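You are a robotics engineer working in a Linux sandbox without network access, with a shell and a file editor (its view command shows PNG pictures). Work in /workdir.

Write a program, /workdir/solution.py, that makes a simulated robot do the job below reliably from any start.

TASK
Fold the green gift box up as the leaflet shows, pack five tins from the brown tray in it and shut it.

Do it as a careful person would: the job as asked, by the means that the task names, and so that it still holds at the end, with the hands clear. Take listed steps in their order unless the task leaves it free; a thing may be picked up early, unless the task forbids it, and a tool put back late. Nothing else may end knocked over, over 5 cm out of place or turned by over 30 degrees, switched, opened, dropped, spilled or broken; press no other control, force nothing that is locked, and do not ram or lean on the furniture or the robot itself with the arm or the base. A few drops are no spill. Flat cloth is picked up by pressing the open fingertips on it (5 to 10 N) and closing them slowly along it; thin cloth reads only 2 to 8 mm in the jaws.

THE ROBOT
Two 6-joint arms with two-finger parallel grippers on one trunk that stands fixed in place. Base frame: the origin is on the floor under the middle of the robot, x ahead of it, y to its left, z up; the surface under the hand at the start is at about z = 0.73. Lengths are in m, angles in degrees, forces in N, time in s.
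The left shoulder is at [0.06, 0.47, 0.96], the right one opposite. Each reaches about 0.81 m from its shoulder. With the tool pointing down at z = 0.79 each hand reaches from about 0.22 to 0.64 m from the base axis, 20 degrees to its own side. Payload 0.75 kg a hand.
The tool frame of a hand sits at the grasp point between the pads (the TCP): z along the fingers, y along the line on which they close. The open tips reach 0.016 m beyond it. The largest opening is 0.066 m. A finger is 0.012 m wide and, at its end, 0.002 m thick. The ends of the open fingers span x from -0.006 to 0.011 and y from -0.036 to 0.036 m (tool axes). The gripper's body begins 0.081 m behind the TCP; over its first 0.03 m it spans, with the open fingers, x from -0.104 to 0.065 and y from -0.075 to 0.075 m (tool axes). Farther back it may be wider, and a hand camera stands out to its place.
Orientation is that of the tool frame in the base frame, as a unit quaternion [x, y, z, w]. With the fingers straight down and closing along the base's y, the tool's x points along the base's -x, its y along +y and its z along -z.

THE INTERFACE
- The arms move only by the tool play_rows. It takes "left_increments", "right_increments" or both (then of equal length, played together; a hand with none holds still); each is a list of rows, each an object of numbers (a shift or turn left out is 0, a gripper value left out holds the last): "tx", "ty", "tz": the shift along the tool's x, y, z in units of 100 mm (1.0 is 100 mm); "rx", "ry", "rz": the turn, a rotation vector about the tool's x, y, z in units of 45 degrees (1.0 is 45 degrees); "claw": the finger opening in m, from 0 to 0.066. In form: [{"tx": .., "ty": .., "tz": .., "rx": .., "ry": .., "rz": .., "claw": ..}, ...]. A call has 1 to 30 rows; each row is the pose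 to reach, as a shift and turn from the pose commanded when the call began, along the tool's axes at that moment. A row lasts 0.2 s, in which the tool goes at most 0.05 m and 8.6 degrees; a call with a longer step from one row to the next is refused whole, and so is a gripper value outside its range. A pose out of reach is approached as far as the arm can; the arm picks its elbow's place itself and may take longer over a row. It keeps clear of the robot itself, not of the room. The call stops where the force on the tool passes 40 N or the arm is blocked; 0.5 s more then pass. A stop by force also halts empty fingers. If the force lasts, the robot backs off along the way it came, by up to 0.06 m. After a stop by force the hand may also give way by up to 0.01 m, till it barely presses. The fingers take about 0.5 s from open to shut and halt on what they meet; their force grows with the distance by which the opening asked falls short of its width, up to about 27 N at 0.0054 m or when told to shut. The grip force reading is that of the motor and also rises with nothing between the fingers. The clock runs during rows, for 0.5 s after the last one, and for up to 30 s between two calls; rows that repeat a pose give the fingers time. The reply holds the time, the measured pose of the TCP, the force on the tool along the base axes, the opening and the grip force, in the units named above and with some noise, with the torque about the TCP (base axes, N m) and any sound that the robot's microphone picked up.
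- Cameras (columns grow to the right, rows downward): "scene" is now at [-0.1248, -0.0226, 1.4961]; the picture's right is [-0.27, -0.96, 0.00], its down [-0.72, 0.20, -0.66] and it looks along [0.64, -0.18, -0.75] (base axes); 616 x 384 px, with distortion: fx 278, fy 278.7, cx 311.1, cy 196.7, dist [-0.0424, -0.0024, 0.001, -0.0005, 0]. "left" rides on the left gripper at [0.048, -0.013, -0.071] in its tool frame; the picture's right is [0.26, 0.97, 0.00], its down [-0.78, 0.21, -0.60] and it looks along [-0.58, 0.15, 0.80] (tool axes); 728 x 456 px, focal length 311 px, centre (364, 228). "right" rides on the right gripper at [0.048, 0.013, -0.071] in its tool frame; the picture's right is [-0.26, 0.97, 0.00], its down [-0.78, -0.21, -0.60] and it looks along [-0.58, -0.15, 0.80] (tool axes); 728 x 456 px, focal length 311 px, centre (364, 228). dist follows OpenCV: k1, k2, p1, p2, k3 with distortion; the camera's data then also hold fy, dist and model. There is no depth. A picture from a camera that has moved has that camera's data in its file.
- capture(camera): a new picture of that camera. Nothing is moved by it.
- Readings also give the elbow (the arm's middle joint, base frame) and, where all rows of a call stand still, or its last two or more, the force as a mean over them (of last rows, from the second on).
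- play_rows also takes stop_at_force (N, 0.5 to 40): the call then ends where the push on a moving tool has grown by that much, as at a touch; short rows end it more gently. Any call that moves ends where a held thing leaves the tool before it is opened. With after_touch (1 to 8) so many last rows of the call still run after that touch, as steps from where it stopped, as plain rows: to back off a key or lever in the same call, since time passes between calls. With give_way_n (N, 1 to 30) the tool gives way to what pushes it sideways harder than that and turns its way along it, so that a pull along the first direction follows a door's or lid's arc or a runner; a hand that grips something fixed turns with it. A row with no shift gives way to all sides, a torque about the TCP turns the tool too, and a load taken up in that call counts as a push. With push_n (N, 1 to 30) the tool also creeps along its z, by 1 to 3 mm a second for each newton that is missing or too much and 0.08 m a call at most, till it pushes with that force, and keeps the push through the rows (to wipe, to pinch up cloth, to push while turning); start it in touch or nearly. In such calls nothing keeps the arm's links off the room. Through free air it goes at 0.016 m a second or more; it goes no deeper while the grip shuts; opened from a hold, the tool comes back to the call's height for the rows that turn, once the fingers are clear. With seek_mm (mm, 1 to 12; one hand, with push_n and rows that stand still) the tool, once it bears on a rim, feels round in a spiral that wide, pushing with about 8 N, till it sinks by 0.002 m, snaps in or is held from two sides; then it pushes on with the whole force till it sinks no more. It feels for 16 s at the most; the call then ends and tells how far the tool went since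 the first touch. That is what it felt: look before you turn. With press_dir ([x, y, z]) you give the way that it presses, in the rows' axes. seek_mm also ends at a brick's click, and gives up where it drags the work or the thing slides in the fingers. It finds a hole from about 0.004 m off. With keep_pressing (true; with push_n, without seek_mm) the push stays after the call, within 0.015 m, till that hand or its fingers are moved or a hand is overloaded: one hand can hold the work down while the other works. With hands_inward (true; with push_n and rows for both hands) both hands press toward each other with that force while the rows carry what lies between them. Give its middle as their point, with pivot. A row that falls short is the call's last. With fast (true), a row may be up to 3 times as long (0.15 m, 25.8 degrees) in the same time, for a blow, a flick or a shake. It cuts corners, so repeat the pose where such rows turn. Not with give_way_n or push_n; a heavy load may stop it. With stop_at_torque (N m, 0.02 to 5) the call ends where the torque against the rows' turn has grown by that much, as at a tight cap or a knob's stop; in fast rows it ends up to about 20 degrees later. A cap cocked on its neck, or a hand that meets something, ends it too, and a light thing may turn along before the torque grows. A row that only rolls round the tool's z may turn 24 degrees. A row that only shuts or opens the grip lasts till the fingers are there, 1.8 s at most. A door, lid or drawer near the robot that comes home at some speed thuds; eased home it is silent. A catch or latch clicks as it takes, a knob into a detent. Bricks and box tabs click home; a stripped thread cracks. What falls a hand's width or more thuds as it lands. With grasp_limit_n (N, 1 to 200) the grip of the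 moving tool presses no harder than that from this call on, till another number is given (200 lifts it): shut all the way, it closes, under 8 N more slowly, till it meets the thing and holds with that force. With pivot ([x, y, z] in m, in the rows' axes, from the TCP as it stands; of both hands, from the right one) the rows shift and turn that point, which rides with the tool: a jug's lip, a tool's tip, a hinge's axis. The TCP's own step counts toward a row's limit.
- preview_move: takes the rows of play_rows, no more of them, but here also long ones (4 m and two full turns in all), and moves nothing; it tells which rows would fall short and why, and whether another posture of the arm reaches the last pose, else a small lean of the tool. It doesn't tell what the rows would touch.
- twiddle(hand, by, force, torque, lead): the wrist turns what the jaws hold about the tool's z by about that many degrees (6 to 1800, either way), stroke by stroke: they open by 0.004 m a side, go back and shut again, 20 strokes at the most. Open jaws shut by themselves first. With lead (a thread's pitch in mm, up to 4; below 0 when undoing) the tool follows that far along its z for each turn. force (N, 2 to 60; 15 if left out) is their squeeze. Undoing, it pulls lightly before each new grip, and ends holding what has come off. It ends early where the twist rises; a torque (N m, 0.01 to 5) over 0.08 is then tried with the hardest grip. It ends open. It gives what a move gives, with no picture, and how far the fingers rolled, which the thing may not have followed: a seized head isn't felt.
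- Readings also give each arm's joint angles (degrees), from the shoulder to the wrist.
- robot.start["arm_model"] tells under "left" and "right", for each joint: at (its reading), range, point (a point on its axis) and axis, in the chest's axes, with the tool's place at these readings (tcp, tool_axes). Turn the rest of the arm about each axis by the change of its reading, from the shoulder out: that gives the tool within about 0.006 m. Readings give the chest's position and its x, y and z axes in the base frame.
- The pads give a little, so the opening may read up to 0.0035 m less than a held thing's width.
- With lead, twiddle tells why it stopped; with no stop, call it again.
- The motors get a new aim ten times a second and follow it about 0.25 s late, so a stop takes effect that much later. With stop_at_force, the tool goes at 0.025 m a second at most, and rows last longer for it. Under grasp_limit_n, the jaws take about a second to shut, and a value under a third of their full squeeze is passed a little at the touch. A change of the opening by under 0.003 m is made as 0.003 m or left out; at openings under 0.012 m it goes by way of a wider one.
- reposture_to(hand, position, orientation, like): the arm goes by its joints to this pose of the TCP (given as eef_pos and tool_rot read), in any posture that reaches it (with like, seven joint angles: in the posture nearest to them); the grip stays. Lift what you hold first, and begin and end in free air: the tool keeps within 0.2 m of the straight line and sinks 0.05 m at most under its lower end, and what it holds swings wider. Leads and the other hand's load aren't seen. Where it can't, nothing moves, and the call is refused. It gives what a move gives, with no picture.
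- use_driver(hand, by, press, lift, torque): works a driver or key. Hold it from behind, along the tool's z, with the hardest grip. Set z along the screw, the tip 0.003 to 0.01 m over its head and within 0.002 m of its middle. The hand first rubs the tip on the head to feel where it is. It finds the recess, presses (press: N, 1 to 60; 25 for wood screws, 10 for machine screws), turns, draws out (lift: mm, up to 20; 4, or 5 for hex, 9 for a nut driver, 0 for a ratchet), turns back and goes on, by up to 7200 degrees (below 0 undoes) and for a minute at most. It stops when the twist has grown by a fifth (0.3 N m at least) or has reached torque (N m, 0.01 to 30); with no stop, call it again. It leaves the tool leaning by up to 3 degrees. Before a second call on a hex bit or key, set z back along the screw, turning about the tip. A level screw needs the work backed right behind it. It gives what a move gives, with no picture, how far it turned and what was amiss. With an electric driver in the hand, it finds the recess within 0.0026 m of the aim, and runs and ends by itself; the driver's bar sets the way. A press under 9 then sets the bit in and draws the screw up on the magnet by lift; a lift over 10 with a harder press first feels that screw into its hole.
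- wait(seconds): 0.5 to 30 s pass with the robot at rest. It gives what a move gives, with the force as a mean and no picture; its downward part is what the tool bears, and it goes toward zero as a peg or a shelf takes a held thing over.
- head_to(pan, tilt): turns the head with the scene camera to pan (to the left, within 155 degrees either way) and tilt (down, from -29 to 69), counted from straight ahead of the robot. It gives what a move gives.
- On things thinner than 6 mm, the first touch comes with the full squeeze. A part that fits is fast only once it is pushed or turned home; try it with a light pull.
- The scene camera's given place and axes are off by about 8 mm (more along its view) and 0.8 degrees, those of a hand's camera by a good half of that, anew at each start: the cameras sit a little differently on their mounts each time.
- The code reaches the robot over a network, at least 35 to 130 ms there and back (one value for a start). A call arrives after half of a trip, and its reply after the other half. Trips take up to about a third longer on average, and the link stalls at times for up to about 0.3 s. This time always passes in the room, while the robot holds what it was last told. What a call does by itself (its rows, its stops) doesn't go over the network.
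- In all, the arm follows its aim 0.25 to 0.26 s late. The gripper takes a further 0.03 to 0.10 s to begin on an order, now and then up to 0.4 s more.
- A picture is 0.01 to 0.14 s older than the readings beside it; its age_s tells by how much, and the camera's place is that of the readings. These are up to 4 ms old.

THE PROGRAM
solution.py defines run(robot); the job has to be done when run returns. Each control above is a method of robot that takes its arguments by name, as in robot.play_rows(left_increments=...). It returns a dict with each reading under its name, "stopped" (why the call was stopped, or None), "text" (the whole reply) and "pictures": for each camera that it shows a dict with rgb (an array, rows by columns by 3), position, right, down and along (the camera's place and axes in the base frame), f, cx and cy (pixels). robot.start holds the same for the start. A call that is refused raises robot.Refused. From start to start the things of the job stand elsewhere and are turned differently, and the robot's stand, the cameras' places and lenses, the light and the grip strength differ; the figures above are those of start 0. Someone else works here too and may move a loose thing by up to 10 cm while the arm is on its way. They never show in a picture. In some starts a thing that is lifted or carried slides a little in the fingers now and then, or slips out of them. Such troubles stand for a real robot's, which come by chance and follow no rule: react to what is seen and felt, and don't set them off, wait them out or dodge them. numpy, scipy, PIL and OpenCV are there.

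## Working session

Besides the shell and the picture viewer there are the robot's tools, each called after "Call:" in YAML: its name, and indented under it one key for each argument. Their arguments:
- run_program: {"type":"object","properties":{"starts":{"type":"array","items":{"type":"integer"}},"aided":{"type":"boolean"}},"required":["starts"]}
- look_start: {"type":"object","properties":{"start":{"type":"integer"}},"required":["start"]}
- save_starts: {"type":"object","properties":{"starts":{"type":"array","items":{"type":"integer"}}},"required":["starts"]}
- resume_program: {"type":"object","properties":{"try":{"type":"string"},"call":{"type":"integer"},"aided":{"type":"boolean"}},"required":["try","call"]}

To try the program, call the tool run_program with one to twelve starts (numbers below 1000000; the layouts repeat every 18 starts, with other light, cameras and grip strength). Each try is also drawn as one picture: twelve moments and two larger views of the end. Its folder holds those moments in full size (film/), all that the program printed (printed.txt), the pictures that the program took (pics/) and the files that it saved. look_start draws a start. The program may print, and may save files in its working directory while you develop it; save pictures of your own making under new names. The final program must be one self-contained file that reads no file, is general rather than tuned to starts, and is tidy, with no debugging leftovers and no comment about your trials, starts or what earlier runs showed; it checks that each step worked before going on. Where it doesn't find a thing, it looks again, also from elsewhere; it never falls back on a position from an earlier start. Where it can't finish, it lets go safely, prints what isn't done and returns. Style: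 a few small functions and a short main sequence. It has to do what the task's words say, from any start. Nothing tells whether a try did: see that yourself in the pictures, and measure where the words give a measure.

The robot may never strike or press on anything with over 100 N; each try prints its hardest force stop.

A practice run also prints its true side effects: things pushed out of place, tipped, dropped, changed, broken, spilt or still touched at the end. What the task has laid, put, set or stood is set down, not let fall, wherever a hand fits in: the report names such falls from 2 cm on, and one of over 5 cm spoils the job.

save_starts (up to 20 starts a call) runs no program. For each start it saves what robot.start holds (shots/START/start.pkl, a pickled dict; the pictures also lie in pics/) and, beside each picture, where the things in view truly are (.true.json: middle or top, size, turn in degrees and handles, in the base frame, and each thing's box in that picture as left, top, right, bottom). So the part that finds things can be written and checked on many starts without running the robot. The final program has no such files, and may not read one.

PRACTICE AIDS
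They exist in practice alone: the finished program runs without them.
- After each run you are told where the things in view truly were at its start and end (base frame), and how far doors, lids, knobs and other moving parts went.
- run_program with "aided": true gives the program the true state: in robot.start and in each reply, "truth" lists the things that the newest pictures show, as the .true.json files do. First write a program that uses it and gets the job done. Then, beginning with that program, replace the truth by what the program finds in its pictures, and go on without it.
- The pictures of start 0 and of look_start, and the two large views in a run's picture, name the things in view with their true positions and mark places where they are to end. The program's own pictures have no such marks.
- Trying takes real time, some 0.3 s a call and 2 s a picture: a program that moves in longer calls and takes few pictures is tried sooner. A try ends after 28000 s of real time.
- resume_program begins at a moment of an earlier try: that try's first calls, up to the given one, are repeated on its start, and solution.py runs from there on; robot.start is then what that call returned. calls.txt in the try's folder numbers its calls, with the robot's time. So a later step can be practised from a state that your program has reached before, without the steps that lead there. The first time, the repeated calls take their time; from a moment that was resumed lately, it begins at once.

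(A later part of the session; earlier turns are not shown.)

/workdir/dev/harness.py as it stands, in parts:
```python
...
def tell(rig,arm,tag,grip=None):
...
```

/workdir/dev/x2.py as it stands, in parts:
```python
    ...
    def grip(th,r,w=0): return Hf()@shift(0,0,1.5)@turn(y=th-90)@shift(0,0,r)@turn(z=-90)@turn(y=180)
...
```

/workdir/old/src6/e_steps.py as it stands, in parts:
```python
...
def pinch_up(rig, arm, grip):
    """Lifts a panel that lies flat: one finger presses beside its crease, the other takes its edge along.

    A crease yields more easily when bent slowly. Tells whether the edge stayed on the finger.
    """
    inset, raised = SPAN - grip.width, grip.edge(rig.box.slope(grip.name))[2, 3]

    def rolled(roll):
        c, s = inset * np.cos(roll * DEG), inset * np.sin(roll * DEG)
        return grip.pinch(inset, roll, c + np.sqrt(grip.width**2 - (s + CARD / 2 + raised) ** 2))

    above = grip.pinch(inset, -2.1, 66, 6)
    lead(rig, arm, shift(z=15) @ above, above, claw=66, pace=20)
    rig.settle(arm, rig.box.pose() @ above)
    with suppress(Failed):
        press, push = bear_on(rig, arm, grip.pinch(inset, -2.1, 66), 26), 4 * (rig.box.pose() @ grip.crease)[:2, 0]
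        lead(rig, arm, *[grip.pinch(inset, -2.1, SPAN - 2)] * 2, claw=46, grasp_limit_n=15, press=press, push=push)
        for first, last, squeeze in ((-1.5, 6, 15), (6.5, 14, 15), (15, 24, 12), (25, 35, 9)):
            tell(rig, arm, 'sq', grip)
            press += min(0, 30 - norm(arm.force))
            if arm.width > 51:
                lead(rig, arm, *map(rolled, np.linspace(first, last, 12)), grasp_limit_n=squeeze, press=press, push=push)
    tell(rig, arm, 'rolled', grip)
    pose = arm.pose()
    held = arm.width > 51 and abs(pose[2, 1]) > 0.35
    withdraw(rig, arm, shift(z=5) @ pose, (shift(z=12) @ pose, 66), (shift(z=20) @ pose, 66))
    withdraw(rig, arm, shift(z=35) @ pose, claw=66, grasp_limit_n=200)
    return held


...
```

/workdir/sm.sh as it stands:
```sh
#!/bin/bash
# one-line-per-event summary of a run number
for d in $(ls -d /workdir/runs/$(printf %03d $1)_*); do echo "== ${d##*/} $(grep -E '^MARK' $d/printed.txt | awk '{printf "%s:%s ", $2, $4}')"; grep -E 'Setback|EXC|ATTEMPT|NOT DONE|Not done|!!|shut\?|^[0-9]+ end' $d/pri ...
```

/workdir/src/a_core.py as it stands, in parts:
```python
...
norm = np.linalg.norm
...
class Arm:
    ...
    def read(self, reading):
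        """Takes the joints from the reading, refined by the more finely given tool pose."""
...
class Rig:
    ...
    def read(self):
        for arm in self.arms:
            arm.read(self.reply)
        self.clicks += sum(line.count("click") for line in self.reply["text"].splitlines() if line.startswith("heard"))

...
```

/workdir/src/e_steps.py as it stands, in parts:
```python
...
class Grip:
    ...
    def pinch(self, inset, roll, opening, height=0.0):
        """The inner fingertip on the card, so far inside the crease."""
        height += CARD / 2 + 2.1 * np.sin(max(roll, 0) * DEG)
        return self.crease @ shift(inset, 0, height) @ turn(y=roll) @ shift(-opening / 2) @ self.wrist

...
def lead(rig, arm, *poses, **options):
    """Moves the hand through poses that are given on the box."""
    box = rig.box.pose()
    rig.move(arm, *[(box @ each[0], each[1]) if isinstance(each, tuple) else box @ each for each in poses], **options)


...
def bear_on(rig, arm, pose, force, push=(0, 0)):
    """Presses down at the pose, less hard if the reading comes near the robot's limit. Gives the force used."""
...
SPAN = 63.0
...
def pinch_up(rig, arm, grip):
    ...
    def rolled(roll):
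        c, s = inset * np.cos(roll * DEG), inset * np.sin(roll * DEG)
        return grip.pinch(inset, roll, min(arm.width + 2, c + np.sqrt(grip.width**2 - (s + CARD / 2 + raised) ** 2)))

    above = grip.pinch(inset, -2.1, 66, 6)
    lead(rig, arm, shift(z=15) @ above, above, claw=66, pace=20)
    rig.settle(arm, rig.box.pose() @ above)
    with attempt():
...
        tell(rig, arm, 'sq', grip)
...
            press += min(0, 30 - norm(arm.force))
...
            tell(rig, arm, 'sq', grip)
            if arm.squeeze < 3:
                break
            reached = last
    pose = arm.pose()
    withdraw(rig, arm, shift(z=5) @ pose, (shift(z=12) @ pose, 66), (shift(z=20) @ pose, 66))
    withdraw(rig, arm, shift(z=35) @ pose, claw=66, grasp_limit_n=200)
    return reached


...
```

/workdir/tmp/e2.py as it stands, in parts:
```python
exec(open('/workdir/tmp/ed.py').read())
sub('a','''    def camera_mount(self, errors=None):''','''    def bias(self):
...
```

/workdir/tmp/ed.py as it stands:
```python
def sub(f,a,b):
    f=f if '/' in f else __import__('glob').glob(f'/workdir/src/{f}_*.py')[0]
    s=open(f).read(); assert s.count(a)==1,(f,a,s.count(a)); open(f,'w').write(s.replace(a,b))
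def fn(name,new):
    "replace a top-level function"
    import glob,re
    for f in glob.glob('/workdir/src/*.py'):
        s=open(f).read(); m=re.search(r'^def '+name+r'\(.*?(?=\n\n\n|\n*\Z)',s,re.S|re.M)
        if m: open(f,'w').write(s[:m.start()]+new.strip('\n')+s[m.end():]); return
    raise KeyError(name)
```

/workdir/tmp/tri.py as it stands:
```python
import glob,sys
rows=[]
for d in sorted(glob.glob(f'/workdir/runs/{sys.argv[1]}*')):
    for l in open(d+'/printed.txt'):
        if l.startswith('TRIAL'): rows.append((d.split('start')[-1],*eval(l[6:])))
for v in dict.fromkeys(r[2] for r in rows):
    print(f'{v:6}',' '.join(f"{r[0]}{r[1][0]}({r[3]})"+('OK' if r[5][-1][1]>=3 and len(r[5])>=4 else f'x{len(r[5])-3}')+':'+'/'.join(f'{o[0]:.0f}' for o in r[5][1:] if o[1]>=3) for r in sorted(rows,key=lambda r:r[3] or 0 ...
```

Call:
run_program:
  starts: [3,5,10,13,12,7]
  aided: true

```text
start 3: the program ran to its end; ended at 404 s after 346 calls; force stops 0; side effects: none; picture: runs/058_start3/film.png
truly, at the start (base frame, m): green gift box middle [0.41, 0.059, 0.731], turned -3.0 degrees; tin middle [0.452, -0.301, 0.749], turned 127.0 degrees; green gift box inside top [0.41, 0.061, 0.733], turned -3.0 degrees; tin middle [0.509, -0.257, 0.749], turned 77.0 degrees; tin middle [0.395, -0.344, 0.749], turned 177.0 degrees; tin middle [0.443, -0.23, 0.749], turned 102.0 degrees; tin middle [0.386, -0.273, 0.749], turned 152.0 degrees; green gift box left side middle [0.299, 0.066, 0.731], turned to 0.0 degrees (shut 90.0, open 0.0); green gift box left front ear middle [0.292, -0.052, 0.731], turned to -0.0 degrees (shut 90.0, open 0.0); green gift box left back ear middle [0.306, 0.182, 0.731], turned to 0.0 degrees (shut 90.0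, open 0.0); green gift box front wall middle [0.403, -0.058, 0.731], turned to -0.0 degrees (shut 90.0, open 0.0); green gift box back wall middle [0.417, 0.175, 0.731], turned to -0.0 degrees (shut 90.0, open 0.0); brown tray middle [0.433, -0.276, 0.737], turned 127.0 degrees; green gift box wall top middle [0.401, -0.086, 0.731], turned to -0.0 degrees (shut 90.0, open 0.0); green gift box right side middle [0.522, 0.052, 0.731], turned to 0.0 degrees (shut 90.0, open 0.0); green gift box inner wall middle [0.4, -0.114, 0.731], turned to 0.0 degrees (shut 90.0, open 0.0)
truly, at the end (base frame, m): green gift box middle [0.396, 0.173, 0.731], turned 2.0 degrees; tin middle [0.452, -0.301, 0.749], turned 127.0 degrees; green gift box inside top [0.396, 0.174, 0.733], turned 2.0 degrees; tin middle [0.509, -0.257, 0.749], turned 77.0 degrees; tin middle [0.395, -0.344, 0.749], turned 177.0 degrees; tin middle [0.443, -0.23, 0.749], turned 102.0 degrees; tin middle [0.386, -0.273, 0.749], turned 152.0 degrees; green gift box left back ear middle [0.281, 0.285, 0.733], turned to 0.0 degrees (shut 90.0, open 0.0); green gift box back wall middle [0.392, 0.289, 0.732], turned to 0.0 degrees (shut 90.0, open 0.0); green gift box left side middle [0.285, 0.169, 0.733], turned to 3.8 degrees (shut 90.0, open 0.0); green gift box left lid wing middle [0.286, 0.4, 0.732], turned to 0.0 degrees (shut 90.0, open 0.0); green gift box lid middle [0.388, 0.401, 0.732], turned to -0.0 degrees (shut 90.0, open 0.0); green gift box right back ear middle [0.503, 0.293, 0.733], turned to 0.1 degrees (shut 90.0, open 0.0); green gift box right side middle [0.508, 0.176, 0.733], turned to 3.9 degrees (shut 90.0, open 0.0); green gift box left front ear middle [0.289, 0.051, 0.733],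 turned to 0.1 degrees (shut 90.0, open 0.0); green gift box front wall middle [0.4, 0.056, 0.732], turned to 0.1 degrees (shut 90.0, open 0.0)
truly, parts that move: green gift box left side turns from 90 (shut) to 0 (open) degrees: 0 at the start, 0 to 18.9 on the way, 3.8 at the end; green gift box left front ear turns from 90 (shut) to 0 (open) degrees: -0 at the start, -0 to 0.1 on the way, 0.1 at the end; green gift box left back ear turns from 90 (shut) to 0 (open) degrees: 0 at the start, 0 to 0 on the way, 0 at the end; green gift box front wall turns from 90 (shut) to 0 (open) degrees: -0 at the start, -0 to 0.1 on the way, 0.1 at the end; green gift box back wall turns from 90 (shut) to 0 (open) degrees: -0 at the start, -0 to 0.1 on the way, 0 at the end; green gift box wall top turns from 90 (shut) to 0 (open) degrees: -0 at the start, -0 to -0 on the way, -0 at the end; green gift box right side turns from 90 (shut) to 0 (open) degrees: 0 at the start, 0 to 19.5 on the way, 3.9 at the end; green gift box inner wall turns from 90 (shut) to 0 (open) degrees: 0 at the start, 0 to 0 on the way, -0 at the end
                                                                                                                                                                                                                                                                                                                                                                                                                                                                                                                                                                                                                                                                                                                                                                                                                                                                                                                                                                                                                                                                                                                                                                                                                                                                                                               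                                                                                                                                                                                                                                                                                                                                                                                                                                                                                                                                                                                                                                                                                                                                                                                                                                                                                                                                                                                                                                                                                                                                                                                                                                                                                   .

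start 5: the program ran to its end; ended at 390 s after 323 calls; force stops 0; side effects: none; picture: runs/058_start5/film.png
truly, at the start (base frame, m): green gift box middle [0.356, 0.345, 0.731], turned 27.0 degrees; tin middle [0.418, 0.015, 0.749], turned 20.0 degrees; green gift box inside top [0.355, 0.346, 0.733], turned 27.0 degrees; tin middle [0.382, -0.047, 0.749], turned -30.0 degrees; tin middle [0.418, -0.109, 0.749], turned -55.0 degrees; tin middle [0.346, -0.11, 0.749], turned -80.0 degrees; tin middle [0.454, -0.047, 0.749], turned -5.0 degrees; brown tray middle [0.409, -0.063, 0.737], turned -30.0 degrees; green gift box front wall middle [0.408, 0.24, 0.731], turned to -0.0 degrees (shut 90.0, open 0.0); green gift box wall top middle [0.421, 0.215, 0.731], turned to -0.0 degrees (shut 90.0, open 0.0); green gift box inner wall middle [0.433, 0.19, 0.731], turned to 0.0 degrees (shut 90.0, open 0.0); green gift box left front ear middle [0.309, 0.19, 0.731], turned to -0.0 degrees (shut 90.0, open 0.0); green gift box left side middle [0.256, 0.295, 0.731], turned to 0.0 degrees (shut 90.0, open 0.0); green gift box right front ear middle [0.508, 0.289, 0.731], turned to -0.0 degrees (shut 90.0, open 0.0); green gift box right side middle [0.456, 0.395, 0.731], turned to 0.0 degrees (shut 90.0, open 0.0); green gift box back wall middle [0.304, 0.449, 0.731], turned to -0.0 degrees (shut 90.0, open 0.0)
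truly, at the end (base frame, m): green gift box middle [0.357, 0.345, 0.732], turned 25.0 degrees; tin middle [0.418, 0.015, 0.749], turned 20.0 degrees; green gift box inside top [0.357, 0.347, 0.733], turned 25.0 degrees; tin middle [0.382, -0.047, 0.749], turned -30.0 degrees; tin middle [0.418, -0.109, 0.749], turned -55.0 degrees; tin middle [0.346, -0.11, 0.749], turned -80.0 degrees; tin middle [0.454, -0.047, 0.749], turned -5.0 degrees; green gift box left side middle [0.256, 0.297, 0.732], turned to 2.1 degrees (shut 90.0, open 0.0); green gift box left front ear middle [0.307, 0.191, 0.732], turned to 0.0 degrees (shut 90.0, open 0.0); green gift box front wall middle [0.407, 0.24, 0.732], turned to 0.0 degrees (shut 90.0, open 0.0); green gift box wall top middle [0.42, 0.214, 0.732], turned to -0.0 degrees (shut 90.0, open 0.0); green gift box inner wall middle [0.432, 0.189, 0.732], turned to -0.0 degrees (shut 90.0, open 0.0); green gift box back wall middle [0.307, 0.451, 0.732], turned to 0.0 degrees (shut 90.0, open 0.0); green gift box right side middle [0.458, 0.393, 0.733], turned to 3.0 degrees (shut 90.0, open 0.0); green gift box right front ear middle [0.508, 0.287, 0.733], turned to -0.0 degrees (shut 90.0, open 0.0); green gift box right back ear middle [0.408, 0.498, 0.733], turned to 0.0 degrees (shut 90.0, open 0.0)
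truly, parts that move: green gift box front wall turns from 90 (shut) to 0 (open) degrees: -0 at the start, -0 to 0.4 on the way, 0 at the end; green gift box wall top turns from 90 (shut) to 0 (open) degrees: -0 at the start, -0 to -0 on the way, -0 at the end; green gift box inner wall turns from 90 (shut) to 0 (open) degrees: 0 at the start, 0 to 0 on the way, -0 at the end; green gift box left front ear turns from 90 (shut) to 0 (open) degrees: -0 at the start, -0 to -0 on the way, 0 at the end; green gift box left side turns from 90 (shut) to 0 (open) degrees: 0 at the start, 0 to 16.9 on the way, 2.1 at the end; green gift box right front ear turns from 90 (shut) to 0 (open) degrees: -0 at the start, -0 to -0 on the way, -0 at the end; green gift box right side turns from 90 (shut) to 0 (open) degrees: 0 at the start, 0 to 18 on the way, 3 at the end; green gift box back wall turns from 90 (shut) to 0 (open) degrees: -0 at the start, -0 to -0 on the way, 0 at the end
                                                                                                                                                                                                                                                                                                                                                                                                                                                                                                                                                                                                                                                                                                                                                                                                                                                                                                                                                                                                                                                                                                                                                                                                                                                                                                                                                                                                                                                                   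                                                                                                                                                                                                                                                                                                                                                                                                                                                                                                                                                                                                                                                                                                                                                                                                                                                                                                                                                                                                                                                                                                                               .

start 10: the program ran to its end; ended at 367 s after 305 calls; force stops 0; side effects: none; picture: runs/058_start10/film.png
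truly, at the start (base frame, m): green gift box middle [0.364, 0.171, 0.731], turned 5.0 degrees; tin middle [0.504, -0.222, 0.749], turned -66.0 degrees; green gift box inside top [0.364, 0.173, 0.733], turned 5.0 degrees; tin middle [0.375, -0.159, 0.749], turned -166.0 degrees; tin middle [0.38, -0.23, 0.749], turned -141.0 degrees; tin middle [0.444, -0.262, 0.749], turned -91.0 degrees; tin middle [0.44, -0.191, 0.749], turned -116.0 degrees; brown tray middle [0.426, -0.218, 0.737], turned -116.0 degrees; green gift box front wall middle [0.373, 0.055, 0.731], turned to -0.0 degrees (shut 90.0, open 0.0); green gift box wall top middle [0.375, 0.026, 0.731], turned to -0.0 degrees (shut 90.0, open 0.0); green gift box left front ear middle [0.262, 0.045, 0.731], turned to -0.0 degrees (shut 90.0, open 0.0); green gift box left side middle [0.252, 0.162, 0.731], turned to 0.0 degrees (shut 90.0, open 0.0); green gift box inner wall middle [0.377, -0.002, 0.731], turned to 0.0 degrees (shut 90.0, open 0.0); green gift box right front ear middle [0.484, 0.063, 0.731], turned to -0.0 degrees (shut 90.0, open 0.0); green gift box right side middle [0.475, 0.18, 0.731], turned to 0.0 degrees (shut 90.0, open 0.0); green gift box back wall middle [0.354, 0.287, 0.731], turned to -0.0 degrees (shut 90.0, open 0.0)
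truly, at the end (base frame, m): green gift box middle [0.404, 0.22, 0.732], turned 12.0 degrees; tin middle [0.504, -0.222, 0.749], turned -66.0 degrees; green gift box inside top [0.403, 0.222, 0.733], turned 12.0 degrees; tin middle [0.375, -0.159, 0.749], turned -166.0 degrees; tin middle [0.38, -0.23, 0.749], turned -141.0 degrees; tin middle [0.444, -0.262, 0.749], turned -91.0 degrees; tin middle [0.44, -0.191, 0.749], turned -116.0 degrees; green gift box left side middle [0.295, 0.197, 0.733], turned to 2.7 degrees (shut 90.0, open 0.0); green gift box left back ear middle [0.27, 0.31, 0.733], turned to 0.1 degrees (shut 90.0, open 0.0); green gift box back wall middle [0.379, 0.334, 0.731], turned to -0.0 degrees (shut 90.0, open 0.0); green gift box left front ear middle [0.319, 0.082, 0.733], turned to 0.0 degrees (shut 90.0, open 0.0); green gift box front wall middle [0.428, 0.106, 0.732], turned to 0.1 degrees (shut 90.0, open 0.0); green gift box right side middle [0.513, 0.244, 0.734], turned to 4.7 degrees (shut 90.0, open 0.0); green gift box wall top middle [0.434, 0.078, 0.732], turned to 0.0 degrees (shut 90.0, open 0.0); green gift box right back ear middle [0.488, 0.357, 0.734], turned to 0.0 degrees (shut 90.0, open 0.0); green gift box inner wall middle [0.44, 0.051, 0.732], turned to -0.0 degrees (shut 90.0, open 0.0)
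truly, parts that move: green gift box front wall turns from 90 (shut) to 0 (open) degrees: -0 at the start, -0 to 0.2 on the way, 0.1 at the end; green gift box wall top turns from 90 (shut) to 0 (open) degrees: -0 at the start, -0 to -0 on the way, 0 at the end; green gift box left front ear turns from 90 (shut) to 0 (open) degrees: -0 at the start, -0 to -0 on the way, 0 at the end; green gift box left side turns from 90 (shut) to 0 (open) degrees: 0 at the start, 0 to 17.4 on the way, 2.7 at the end; green gift box inner wall turns from 90 (shut) to 0 (open) degrees: 0 at the start, 0 to 0 on the way, -0 at the end; green gift box right front ear turns from 90 (shut) to 0 (open) degrees: -0 at the start, -0 to -0 on the way, 0 at the end; green gift box right side turns from 90 (shut) to 0 (open) degrees: 0 at the start, 0 to 19.3 on the way, 4.7 at the end; green gift box back wall turns from 90 (shut) to 0 (open) degrees: -0 at the start, -0 to 0.1 on the way, -0 at the end
                                                                                                                                                                                                                                                                                                                                                                                                                                                                                                                                                                                                                                                                                                                                                                                                                                                                                                                                                                                                                                                                                                                                                                                                                                                                                                                                                                                                                                                             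                                                                                                                                                                                                                                                                                                                                                                                                                                                                                                                                                                                                                                                                                                                                                                                                                                                                                                                                                                                                                                                                                                                                     .

start 13: the program ran to its end; ended at 389 s after 314 calls; force stops 0; side effects: none; picture: runs/058_start13/film.png
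truly, at the start (base frame, m): green gift box middle [0.448, 0.116, 0.731], turned -19.0 degrees; tin middle [0.464, -0.324, 0.749], turned -89.0 degrees; green gift box inside top [0.449, 0.117, 0.733], turned -19.0 degrees; tin middle [0.534, -0.335, 0.749], turned -64.0 degrees; tin middle [0.554, -0.212, 0.749], turned 11.0 degrees; tin middle [0.58, -0.279, 0.749], turned -14.0 degrees; tin middle [0.509, -0.268, 0.749], turned -39.0 degrees; green gift box left front ear middle [0.304, 0.041, 0.731], turned to -0.0 degrees (shut 90.0, open 0.0); green gift box front wall middle [0.41, 0.005, 0.731], turned to -0.0 degrees (shut 90.0, open 0.0); green gift box left side middle [0.342, 0.152, 0.731], turned to 0.0 degrees (shut 90.0, open 0.0); green gift box wall top middle [0.401, -0.022, 0.731], turned to -0.0 degrees (shut 90.0, open 0.0); green gift box inner wall middle [0.392, -0.048, 0.731], turned to 0.0 degrees (shut 90.0, open 0.0); green gift box right front ear middle [0.515, -0.032, 0.731], turned to -0.0 degrees (shut 90.0, open 0.0); brown tray middle [0.533, -0.287, 0.737], turned -39.0 degrees; green gift box left back ear middle [0.38, 0.262, 0.731], turned to 0.0 degrees (shut 90.0, open 0.0); green gift box right side middle [0.554, 0.079, 0.731], turned to 0.0 degrees (shut 90.0, open 0.0)
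truly, at the end (base frame, m): green gift box middle [0.402, 0.189, 0.732], turned -22.0 degrees; tin middle [0.464, -0.324, 0.749], turned -89.0 degrees; green gift box inside top [0.403, 0.191, 0.733], turned -22.0 degrees; tin middle [0.534, -0.335, 0.749], turned -64.0 degrees; tin middle [0.554, -0.212, 0.749], turned 11.0 degrees; tin middle [0.58, -0.279, 0.749], turned -14.0 degrees; tin middle [0.509, -0.268, 0.749], turned -39.0 degrees; green gift box left back ear middle [0.341, 0.338, 0.732], turned to 0.1 degrees (shut 90.0, open 0.0); green gift box back wall middle [0.445, 0.298, 0.732], turned to 0.0 degrees (shut 90.0, open 0.0); green gift box left side middle [0.298, 0.23, 0.732], turned to 1.5 degrees (shut 90.0, open 0.0); green gift box left lid wing middle [0.393, 0.442, 0.732], turned to 0.0 degrees (shut 90.0, open 0.0); green gift box lid middle [0.486, 0.401, 0.732], turned to -0.0 degrees (shut 90.0, open 0.0); green gift box right back ear middle [0.549, 0.256, 0.733], turned to 0.1 degrees (shut 90.0, open 0.0); green gift box right side middle [0.506, 0.148, 0.732], turned to 2.2 degrees (shut 90.0, open 0.0); green gift box left front ear middle [0.255, 0.121, 0.732], turned to -0.0 degrees (shut 90.0, open 0.0); green gift box front wall middle [0.359, 0.08, 0.732], turned to 0.1 degrees (shut 90.0, open 0.0)
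truly, parts that move: green gift box left front ear turns from 90 (shut) to 0 (open) degrees: -0 at the start, -0 to -0 on the way, -0 at the end; green gift box front wall turns from 90 (shut) to 0 (open) degrees: -0 at the start, -0 to 0.2 on the way, 0.1 at the end; green gift box left side turns from 90 (shut) to 0 (open) degrees: 0 at the start, 0 to 16.3 on the way, 1.5 at the end; green gift box wall top turns from 90 (shut) to 0 (open) degrees: -0 at the start, -0 to -0 on the way, -0 at the end; green gift box inner wall turns from 90 (shut) to 0 (open) degrees: 0 at the start, 0 to 0 on the way, -0 at the end; green gift box right front ear turns from 90 (shut) to 0 (open) degrees: -0 at the start, -0 to -0 on the way, 0 at the end; green gift box left back ear turns from 90 (shut) to 0 (open) degrees: 0 at the start, 0 to 0.1 on the way, 0.1 at the end; green gift box right side turns from 90 (shut) to 0 (open) degrees: 0 at the start, 0 to 16.7 on the way, 2.2 at the end
                                                                                                                                                                                                                                                                                                                                                                                                                                                                                                                                                                                                                                                                                                                                                                                                                                                                                                                                                                                                                                                                                                                                                                                                                                                                                                                                                                                                                                                        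                                                                                                                                                                                                                                                                                                                                                                                                                                                                                                                                                                                                                                                                                                                                                                                                                                                                                                                                                                                                                                                                                                                                          .

start 12: the program ran to its end; ended at 393 s after 330 calls; force stops 0; side effects: none; picture: runs/058_start12/film.png
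truly, at the start (base frame, m): green gift box middle [0.374, 0.223, 0.731], turned -5.0 degrees; tin middle [0.414, -0.204, 0.749], turned 0.0 degrees; green gift box inside top [0.374, 0.224, 0.733], turned -5.0 degrees; tin middle [0.304, -0.11, 0.749], turned 100.0 degrees; tin middle [0.372, -0.086, 0.749], turned 75.0 degrees; tin middle [0.359, -0.157, 0.749], turned 50.0 degrees; tin middle [0.426, -0.133, 0.749], turned 25.0 degrees; brown tray middle [0.379, -0.133, 0.737], turned 50.0 degrees; green gift box front wall middle [0.363, 0.106, 0.731], turned to -0.0 degrees (shut 90.0, open 0.0); green gift box wall top middle [0.361, 0.078, 0.731], turned to -0.0 degrees (shut 90.0, open 0.0); green gift box inner wall middle [0.358, 0.05, 0.731], turned to 0.0 degrees (shut 90.0, open 0.0); green gift box left front ear middle [0.252, 0.116, 0.731], turned to -0.0 degrees (shut 90.0, open 0.0); green gift box right front ear middle [0.474, 0.096, 0.731], turned to -0.0 degrees (shut 90.0, open 0.0); green gift box left side middle [0.262, 0.233, 0.731], turned to 0.0 degrees (shut 90.0, open 0.0); green gift box right side middle [0.485, 0.213, 0.731], turned to 0.0 degrees (shut 90.0, open 0.0); green gift box back wall middle [0.384, 0.339, 0.731], turned to -0.0 degrees (shut 90.0, open 0.0)
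truly, at the end (base frame, m): green gift box middle [0.393, 0.283, 0.732], turned 0.0 degrees; tin middle [0.414, -0.204, 0.749], turned 0.0 degrees; green gift box inside top [0.393, 0.285, 0.733], turned 0.0 degrees; tin middle [0.304, -0.11, 0.749], turned 100.0 degrees; tin middle [0.372, -0.086, 0.749], turned 75.0 degrees; tin middle [0.359, -0.157, 0.749], turned 50.0 degrees; tin middle [0.426, -0.133, 0.749], turned 25.0 degrees; green gift box left side middle [0.281, 0.283, 0.732], turned to 1.4 degrees (shut 90.0, open 0.0); green gift box left back ear middle [0.281, 0.4, 0.732], turned to 0.1 degrees (shut 90.0, open 0.0); green gift box back wall middle [0.393, 0.4, 0.731], turned to -0.0 degrees (shut 90.0, open 0.0); green gift box left front ear middle [0.281, 0.166, 0.732], turned to 0.0 degrees (shut 90.0, open 0.0); green gift box front wall middle [0.393, 0.166, 0.732], turned to 0.0 degrees (shut 90.0, open 0.0); green gift box wall top middle [0.392, 0.138, 0.732], turned to -0.0 degrees (shut 90.0, open 0.0); green gift box right side middle [0.504, 0.283, 0.733], turned to 3.7 degrees (shut 90.0, open 0.0); green gift box right back ear middle [0.504, 0.399, 0.733], turned to 0.0 degrees (shut 90.0, open 0.0); green gift box inner wall middle [0.392, 0.11, 0.732], turned to -0.0 degrees (shut 90.0, open 0.0)
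truly, parts that move: green gift box front wall turns from 90 (shut) to 0 (open) degrees: -0 at the start, -0 to 0.2 on the way, 0 at the end; green gift box wall top turns from 90 (shut) to 0 (open) degrees: -0 at the start, -0 to -0 on the way, -0 at the end; green gift box inner wall turns from 90 (shut) to 0 (open) degrees: 0 at the start, 0 to 0 on the way, -0 at the end; green gift box left front ear turns from 90 (shut) to 0 (open) degrees: -0 at the start, -0 to 0.1 on the way, 0 at the end; green gift box right front ear turns from 90 (shut) to 0 (open) degrees: -0 at the start, -0 to -0 on the way, -0 at the end; green gift box left side turns from 90 (shut) to 0 (open) degrees: 0 at the start, 0 to 15.7 on the way, 1.4 at the end; green gift box right side turns from 90 (shut) to 0 (open) degrees: 0 at the start, 0 to 17.6 on the way, 3.7 at the end; green gift box back wall turns from 90 (shut) to 0 (open) degrees: -0 at the start, -0 to 0.1 on the way, -0 at the end
                                                                                                                                                                                                                                                                                                                                                                                                                                                                                                                                                                                                                                                                                                                                                                                                                                                                                                                                                                                                                                                                                                                                                                                                                                                                                                                                                                                                                                                            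                                                                                                                                                                                                                                                                                                                                                                                                                                                                                                                                                                                                                                                                                                                                                                                                                                                                                                                                                                                                                                                                                                                                      .

start 7: the program ran to its end; ended at 353 s after 288 calls; force stops 0; side effects: none; picture: runs/058_start7/film.png
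truly, at the start (base frame, m): green gift box middle [0.421, 0.257, 0.731], turned -15.0 degrees; tin middle [0.37, -0.096, 0.749], turned 147.0 degrees; green gift box inside top [0.422, 0.258, 0.733], turned -15.0 degrees; tin middle [0.513, -0.078, 0.749], turned 47.0 degrees; tin middle [0.441, -0.087, 0.749], turned 97.0 degrees; tin middle [0.398, -0.03, 0.749], turned 122.0 degrees; tin middle [0.469, -0.021, 0.749], turned 72.0 degrees; brown tray middle [0.437, -0.056, 0.737], turned 97.0 degrees; green gift box inner wall middle [0.377, 0.09, 0.731], turned to 0.0 degrees (shut 90.0, open 0.0); green gift box front wall middle [0.392, 0.144, 0.731], turned to -0.0 degrees (shut 90.0, open 0.0); green gift box wall top middle [0.384, 0.117, 0.731], turned to -0.0 degrees (shut 90.0, open 0.0); green gift box left front ear middle [0.284, 0.172, 0.731], turned to -0.0 degrees (shut 90.0, open 0.0); green gift box left side middle [0.314, 0.285, 0.731], turned to 0.0 degrees (shut 90.0, open 0.0); green gift box right front ear middle [0.499, 0.115, 0.731], turned to -0.0 degrees (shut 90.0, open 0.0); green gift box right side middle [0.529, 0.228, 0.731], turned to 0.0 degrees (shut 90.0, open 0.0); green gift box back wall middle [0.451, 0.37, 0.731], turned to -0.0 degrees (shut 90.0, open 0.0)
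truly, at the end (base frame, m): green gift box middle [0.4, 0.262, 0.732], turned -16.0 degrees; tin middle [0.37, -0.096, 0.749], turned 147.0 degrees; green gift box inside top [0.4, 0.264, 0.733], turned -16.0 degrees; tin middle [0.513, -0.078, 0.749], turned 47.0 degrees; tin middle [0.441, -0.087, 0.749], turned 97.0 degrees; tin middle [0.398, -0.03, 0.749], turned 122.0 degrees; tin middle [0.469, -0.021, 0.749], turned 72.0 degrees; green gift box left side middle [0.292, 0.293, 0.733], turned to 2.9 degrees (shut 90.0, open 0.0); green gift box left front ear middle [0.261, 0.179, 0.733], turned to 0.0 degrees (shut 90.0, open 0.0); green gift box front wall middle [0.368, 0.15, 0.732], turned to 0.1 degrees (shut 90.0, open 0.0); green gift box left back ear middle [0.324, 0.404, 0.733], turned to 0.0 degrees (shut 90.0, open 0.0); green gift box wall top middle [0.361, 0.123, 0.732], turned to 0.0 degrees (shut 90.0, open 0.0); green gift box back wall middle [0.432, 0.375, 0.731], turned to -0.0 degrees (shut 90.0, open 0.0); green gift box inner wall middle [0.353, 0.096, 0.732], turned to -0.0 degrees (shut 90.0, open 0.0); green gift box right side middle [0.507, 0.232, 0.733], turned to 3.4 degrees (shut 90.0, open 0.0); green gift box right front ear middle [0.475, 0.119, 0.733], turned to 0.0 degrees (shut 90.0, open 0.0)
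truly, parts that move: green gift box inner wall turns from 90 (shut) to 0 (open) degrees: 0 at the start, 0 to 0 on the way, -0 at the end; green gift box front wall turns from 90 (shut) to 0 (open) degrees: -0 at the start, -0 to 0.2 on the way, 0.1 at the end; green gift box wall top turns from 90 (shut) to 0 (open) degrees: -0 at the start, -0 to -0 on the way, 0 at the end; green gift box left front ear turns from 90 (shut) to 0 (open) degrees: -0 at the start, -0 to -0 on the way, 0 at the end; green gift box left side turns from 90 (shut) to 0 (open) degrees: 0 at the start, 0 to 17.3 on the way, 2.9 at the end; green gift box right front ear turns from 90 (shut) to 0 (open) degrees: -0 at the start, -0 to -0 on the way, 0 at the end; green gift box right side turns from 90 (shut) to 0 (open) degrees: 0 at the start, 0 to 17.9 on the way, 3.4 at the end; green gift box back wall turns from 90 (shut) to 0 (open) degrees: -0 at the start, -0 to -0 on the way, -0 at the end
                                                                                                                                                                                                                                                                                                                                                                                                                                                                                                                                                                                                                                                                                                                                                                                                                                                                                                                                                                                                                                                                                                                                                                                                                                                                                                                                                                                                                                                              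                                                                                                                                                                                                                                                                                                                                                                                                                                                                                                                                                                                                                                                                                                                                                                                                                                                                                                                                                                                                                                                                                                                                    .
```

```bash
cd /workdir && ./sm.sh 58 2 | cut -c1-120; python3 tmp/tri.py 058
```

```text
== 058_start10 ready:64 
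== 058_start12 ready:64 
== 058_start13 ready:64 
== 058_start3 ready:64 
== 058_start5 ready:90 
== 058_start7 ready:64 
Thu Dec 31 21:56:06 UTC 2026
s10    10f(0.0)OK:65/65/64 10n(0.1)OK:63/62/62 5n(0.1)OK:63/62/62 13f(0.5)OK:63/61/60 13n(0.9)OK:60/59/59 7n(0.9)OK:63/62/61 12n(1.0)OK:62/61/61 5f(1.4)OK:62/61/61 7f(1.5)OK:62/62/61 3f(2.5)OK:64/63/63 12f(2.6)OK:63/63/62 3n(2.6)OK:62/61/61
base   12n(0.0)OK:62/61/61 10f(0.3)OK:64/62/62 5n(0.5)OK:62/62/62 3n(0.6)OK:62/62/62 13n(1.3)OK:62/61/60 7n(1.4)OK:62/62/62 13f(1.5)OK:61/60/59 3f(1.5)OK:61/61/60 10n(1.6)OK:61/61/60 12f(2.0)OK:65/62/60 5f(2.2)OK:61/58/58 7f(2.5)OK:61/57/57
p0     12n(0.0)OK:62/61/61 3n(0.0)OK:63/62/62 7f(0.0)OK:63/63/62 10n(0.1)OK:62/62/61 10f(0.8)OK:64/63/63 12f(0.9)OK:64/64/64 5n(1.0)OK:62/62/61 13f(1.1)OK:62/61/61 13n(1.1)OK:63/62/62 5f(1.7)OK:63/62/62 7n(1.8)OK:62/61/61 3f(3.0)OK:64/64/63
p0s20  13f(0.0)x1:62/58 13n(0.0)OK:59/59/58 3n(0.0)OK:61/61/60 5n(0.0)x0:62 3f(0.1)OK:63/63/62 7n(0.1)OK:63/62/62 12n(0.2)OK:62/60/60 7f(0.2)OK:62/61/61 10n(0.9)OK:62/57/49 10f(1.6)OK:64/64/63 12f(1.6)OK:62/49/48 5f(2.3)x1:62/61
fast   3f(0.0)x1:63/60 12n(0.1)OK:60/60/57 13n(0.6)OK:62/62/61 7n(0.6)OK:63/63/60 10n(0.7)OK:61/61/60 5n(1.2)OK:63/62/62 13f(1.5)OK:63/61/60 12f(2.3)OK:62/62/60 10f(2.7)OK:64/62/62 3n(3.4)OK:62/62/61 7f(3.4)OK:61/59/59 5f(3.9)OK:60/57/52
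p0s10  10n(0.0)OK:62/61/61 12f(0.0)OK:65/64/64 12n(0.0)OK:62/62/62 13f(0.0)OK:64/64/63 5f(0.0)OK:66/65/65 3f(0.2)OK:65/65/64 7n(0.3)OK:64/63/63 13n(0.5)x1:62/62 5n(1.5)OK:62/62/61 7f(2.0)OK:62/61/61 3n(2.2)OK:61/61/60 10f(3.1)OK:64/64/63
slow   13n(0.0)OK:62/61/60 5n(0.0)OK:63/63/62 12n(0.5)OK:61/60/60 5f(0.5)x1:63/58 7f(1.1)OK:62/61/61 3n(1.5)OK:62/62/61 3f(1.6)OK:64/63/63 10n(1.7)OK:62/61/61 12f(1.9)OK:63/62/60 13f(1.9)OK:62/60/59 7n(2.4)OK:64/63/60 10f(3.9)OK:61/61/59
p8s10  5n(0.0)OK:61/60/59 7n(0.0)x0:62 10n(0.1)x1:61/60 12n(0.2)OK:61/56/53 12f(0.4)OK:65/64/64 13f(0.9)OK:60/58/58 5f(0.9)OK:61/56/55 3n(1.1)OK:63/62/61 13n(1.2)x0:63 3f(1.4)OK:62/58/57 7f(3.0)OK:63/61/60 10f(4.3)OK:63/60/59
```

```bash
cd /workdir && python3 - <<'E'
exec(open('/workdir/tmp/ed.py').read())
s=open('/workdir/src/e_steps.py').read()
a=s.index("        press, push = bear_on(rig, arm, grip.pinch"); b=s.index("            if arm.squeeze < 3:")
s=s[:a]+'''        press = bear_on(rig, arm, grip.pinch(inset, -2.1, 66), 26)
        lead(rig, arm, *[grip.pinch(inset, -2.1, SPAN - 2)] * 2, claw=46, grasp_limit_n=12, press=press)
        tell(rig, arm, 'sq', grip)
        for first, last, squeeze in ((-1.5, 6, 12), (6.5, 14, 12), (15, 25, 12), (26, 38, 10)):
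            press += min(0, 30 - norm(arm.force))
            lead(rig, arm, *map(rolled, np.linspace(first, last, 12)), grasp_limit_n=squeeze, press=press)
            tell(rig, arm, 'sq', grip)
'''+s[b:]
open('/workdir/src/e_steps.py','w').write(s)
E
sed -n '/MARK ears/,$p' runs/057_start7/printed.txt | grep -v ' sq ' | sed 's/; the commanded pose.*//' | cut -c1-165 | sed -n '14,120p'
```

```text
. 447 see [328. 247.   2.] 
.  448 in     [[-9.1, 32.7], [8.1, 34.5]] w 17.3 g 0.0 F [ 2 -2  2] 
. 454 see [320. 163.  10.] 
. choose left 2 (0, 10, 75, 35) room 18.0 [-55.  38. -74.]
. 457 see [319. 164.  10.] 
. choose right 0  room 1.0 [-12.  65.  66.]
. 464 see [322. 163.  10.] 
.  465 in     [[-31.3, 21.8], [-6.1, 27.5]] w 25.8 g 0.1 F [-4 -9  3] 
Setback: the right arm: stopped in row 1 (right hand): the force on the tool passed its limit at 40 N (the readings are from after the stop)
491 back [0.336, 0.169, 0.731] 10.0 0 FW=91 IW=98 LBE=82 LFE=91 LS=80 RFE=92 RS=80 WT=7
 498 see [322. 176.   8.] front=46/nan rim=5/nan lining=42/nan
. choose left 1 (0, 0) room 27.0 [  0.  81. -64.]
 501 see [319. 176.   8.] front=39/51 rim=24/1 lining=32/53
SLIDE [319.4 176.    8.3] -> [315.  162.5  30. ]
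. choose left 2  room 22.0 [-0. 54. 48.]
 504 see [320. 176.   8.] lining=33/53 far front ear=78/83
.  505 in     [[-9.5, 31.7], [7.4, 33.7]] w 17.0 g 0.0 F [ 3 -1  4] 
 511 see [317. 163.  29.] front=43/51 rim=25/1 lining=34/53
. choose left 2 (0, 10, 75, 45) room 15.0 [-97.  28. -49.]
 514 see [315. 163.  29.] err [-3.4  2.   0.4] mis [1.2] front=41/51 lining=36/53
. choose right 0  room 6.0 [-18.  49.  48.]
 519 see [322. 161.  29.] err [-0.   1.6  0.3] mis [1.6] front=42/51 rim=28/1 lining=37/53
Setback: the front wall is not between the fingers
546 back [0.335, 0.168, 0.731] 29.0 0 FW=90 IW=126 LBE=82 LFE=90 LS=87 RBE=83 RS=87 WT=28
 553 see [313. 173.  30.] err [-1.3  3.2 -0.1] mis [1.2] front=2/nan rim=38/nan lining=73/nan
. choose left 1 (0, 0) room 22.0 [  0.  84. -82.]
 556 see [313. 170.  30.] front=50/52 rim=14/13 lining=42/74
. choose left 1 (0, 10, 75, 45) room 15.0 [-100.   28.  -47.]
 559 see [311. 171.  30.] err [-3.4  1.8  0.1] mis [1.8] front=47/52 lining=44/74
. choose right 0  room 5.0 [-18.  49.  47.]
 566 see [314. 175.  30.] err [-2.5  6.6  0.3] mis [4.1] front=41/52 rim=20/13 lining=48/74
Setback: the front wall is not between the fingers
593 back [0.328, 0.169, 0.731] 30.0 0 FW=89 IW=120 LBE=79 LFE=90 LS=84 RBE=83 RFE=90 RS=84 WT=6
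 600 see [324. 153.  31.] front=35/nan rim=8/nan lining=66/nan far back ear=83/68
. choose left 12 (135, 15) room 35.0 [ 12.  63. 128.]
 603 see [322. 154.  31.] front=23/52 rim=20/6 lining=66/74 near back ear=79/67 far back ear=83/68
SLIDE [322.  153.8  31.2] -> [315.  171.5  27.5]
. choose left 0  room 22.0 [-0. 57. 18.]
 606 see [322. 154.  31.] front=25/52 rim=21/6 lining=67/74 near back ear=79/67 far back ear=82/68
.  607 in     [[-9.2, 31.3], [7.8, 32.6]] w 17.1 g 0.1 F [ 2 -2  3] 
 613 see [318. 171.  28.] err [-2.8  1.4 -1. ] mis [0.8] front=33/51 rim=26/6 far back ear=81/68
. choose left 2 (0, 10, 75, 45) room 17.0 [-95.  30. -49.]
 616 see [319. 172.  28.] err [-1.9  2.5 -0.5] mis [2.] front=35/51 near back ear=79/67 far back ear=81/68
. choose right 0  room 4.0 [-18.  50.  49.]
 623 see [321. 170.  28.] err [-0.7  1.4  0.3] mis [3.] front=38/51 rim=26/6 near back ear=79/67 far back ear=81/68
. choose left 6 (68, -86.5, 70, 20, 48) room 24.0 [ -23.   39. -118.]
.  649 crest  [67, -84, 56, 0, 2, 3] w 1.9 g 0.2 F [-4  4 20] 
.  654 top    [-31, -85, 33, 0, -2, 2] w 8.6 g 10.3 F [ 1 -2  6] 
   !! 655 heard: click, click
.  655 top    [-32, -85, 31, 0, -2, 0] w 9.1 g 9.1 F [ 6 12 10] 
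.  656 top    [-34, -85, 28, -3, -2, -3] w 9.4 g 6.4 F [4 8 8] 
.  657 top    [-39, -86, 21, -7, -3, -10] w 9.4 g 6.6 F [2 6 8] 
.  658 top    [-40, -87, 20, -8, -4, -10] w 8.5 g 27.0 F [ -6 -15   1] 
663 back [0.335, 0.177, 0.732] 29.0 0 FW=90 IW=98 LBE=67 LFE=90 LS=89 RBE=68 RFE=90 RS=89 WT=82
 670 see [338. 168.  30.] front=88/nan near back ear=79/67 far back ear=80/68
MARK front call 670 t 1045.3
 671 see [338. 168.  29.] near back ear=79/67 far back ear=80/68
SLIDE [337.6 168.   29.5] -> [383.  171.5  27.5]
. choose left 2  room 20.0 [-0. 53. 26.]
 674 see [334. 169.  29.] err [-4.9  1.4 -0.6] mis [0.8] near back ear=79/67 far back ear=79/68
.  675 in     [[-4.9, 32.7], [12.2, 32.8]] w 17.1 g 0.0 F [ 2 -1  3] 
 681 see [377. 171.  26.] err [-3.9 -1.  -0.6] mis [0.7] near back ear=79/67 far back ear=79/68
. choose left 13  room 18.0 [ 8. 57. 40.]
 684 see [376. 172.  27.] err [-5.   0.  -0.1] mis [0.7] near back ear=79/67 far back ear=77/68
 697 see [368. 165.  28.] err [-3.8  0.3 -0.4] mis [1.1] near back ear=79/67 far back ear=75/68 far wing=14/13
. choose left 25  room 17.0 [14. 71. 26.]
 700 see [368. 165.  29.] err [-3.9  0.5 -0.4] mis [0.7] near back ear=79/67
.  704 in     [[-43.4, 2.8], [-5.4, 11.4]] w 39.0 g 0.5 F [ 3 -1  6] 
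.  707 roll   [[-0.8, 39.5], [6.0, 32.4]] w 9.8 g 27.0 F [-2 -4 14] 
 712 see [368. 164.  29.] err [-3.7  0.5  0.4] mis [0.7] near back ear=79/67 far wing=46/44
. choose left 25  room 17.0 [14. 71. 25.]
.  713 in     [[-30.8, 12.3], [-2.5, 18.8]] w 29.0 g 0.0 F [ 3 -2  3] 
.  715 roll   [[16.0, 19.1], [17.3, 17.8]] w 1.9 g 26.7 F [0 0 3] 
.  716 over   [[22.7, 12.4], [27.6, 7.5]] w 7.0 g 13.4 F [ 3  6 16] 
.  718 top    [[23.8, 12.9], [51.6, 12.7]] w 27.8 g 0.6 F [-1  2  9] 
 723 see [366. 157.  34.] err [-2.8 -0.2 -0.2] mis [1.] near back ear=79/67 far wing=87/85
SLIDE [365.9 157.3  33.7] -> [463.  219.5  37.5]
. choose left 8  room 20.0 [-8. 40. 30.]
 726 see [365. 157.  33.] err [-3.8 -0.3 -0.6] mis [0.8] near back ear=79/67
.  727 in     [[-6.8, 32.7], [10.3, 32.8]] w 17.1 g 0.1 F [-7  4  2] 
 733 see [461. 216.  36.] err [-3.2 -2.  -0.8] mis [1.2] near back ear=79/67
. choose left 10  room 19.0 [ 5. 58. 22.]
 736 see [460. 217.  37.] err [-3.9 -1.4 -0.3] mis [0.4] near back ear=78/67
 748 see [475. 224.  36.] err [-4.6 -0.4  0.1] mis [0.4] near back ear=76/67 near wing=9/0
. choose left 10  room 14.0 [ 6. 60. 24.]
.  749 in     [[-44.8, 1.7], [-8.7, 10.2]] w 37.0 g 0.1 F [ 1 -2  6] 
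.  750 roll   [[-27.0, 8.4], [-27.0, 8.4]] w 0.0 g 21.0 F [ 3 -4 -7] 
 755 see [481. 226.  34.] err [-4.  -0.9 -0.1] mis [0.4] near wing=7/0
. choose left 10  room 20.0 [ 6. 58. 29.]
 766 see [490. 227.  31.] err [-4.2 -1.1 -0.4] mis [0.5] near wing=7/0
SLIDE [489.5 227.4  31.5] -> [463.  255.5  37.5]
. choose left 34  room 26.0 [-0. 56. 27.]
 769 see [490. 227.  32.] err [-3.7 -1.1 -0.4] mis [1.5] near wing=5/0
.  770 in     [[-5.3, 33.5], [12.0, 33.7]] w 17.3 g 0.0 F [0 0 3] 
 776 see [467. 253.  37.] err [-3.4 -1.8 -0. ] mis [0.4] 
. choose left 10  room 17.0 [ 6. 57. 28.]
 779 see [467. 252.  37.] err [-4.  -2.4  0. ] mis [0.3] near wing=5/0
 791 see [476. 257.  37.] err [-2.8 -1.3 -0. ] mis [0.3] near wing=9/0
. choose left 10  room 14.0 [ 7. 59. 28.]
.  795 in     [[-44.0, 1.7], [-8.8, 10.1]] w 36.2 g 0.1 F [ 3 -4  8] 
.  796 roll   [[-27.5, 9.2], [-27.5, 9.2]] w 0.0 g 20.1 F [ 4 -3 -6] 
 801 see [481. 260.  35.] err [-3.  -0.9 -0.1] mis [0.3] near wing=9/0
. choose left 10  room 17.0 [ 7. 57. 33.]
 814 see [494. 265.  34.] err [-3.1 -0.7  0.5] mis [0.3] near wing=9/0
SLIDE [493.6 264.7  34.4] -> [463.  266.   37.5]
. choose left 34  room 25.0 [-0. 55. 28.]
 817 see [494. 264.  34.] err [-3.2 -1.8  0.2] mis [0.7] 
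```

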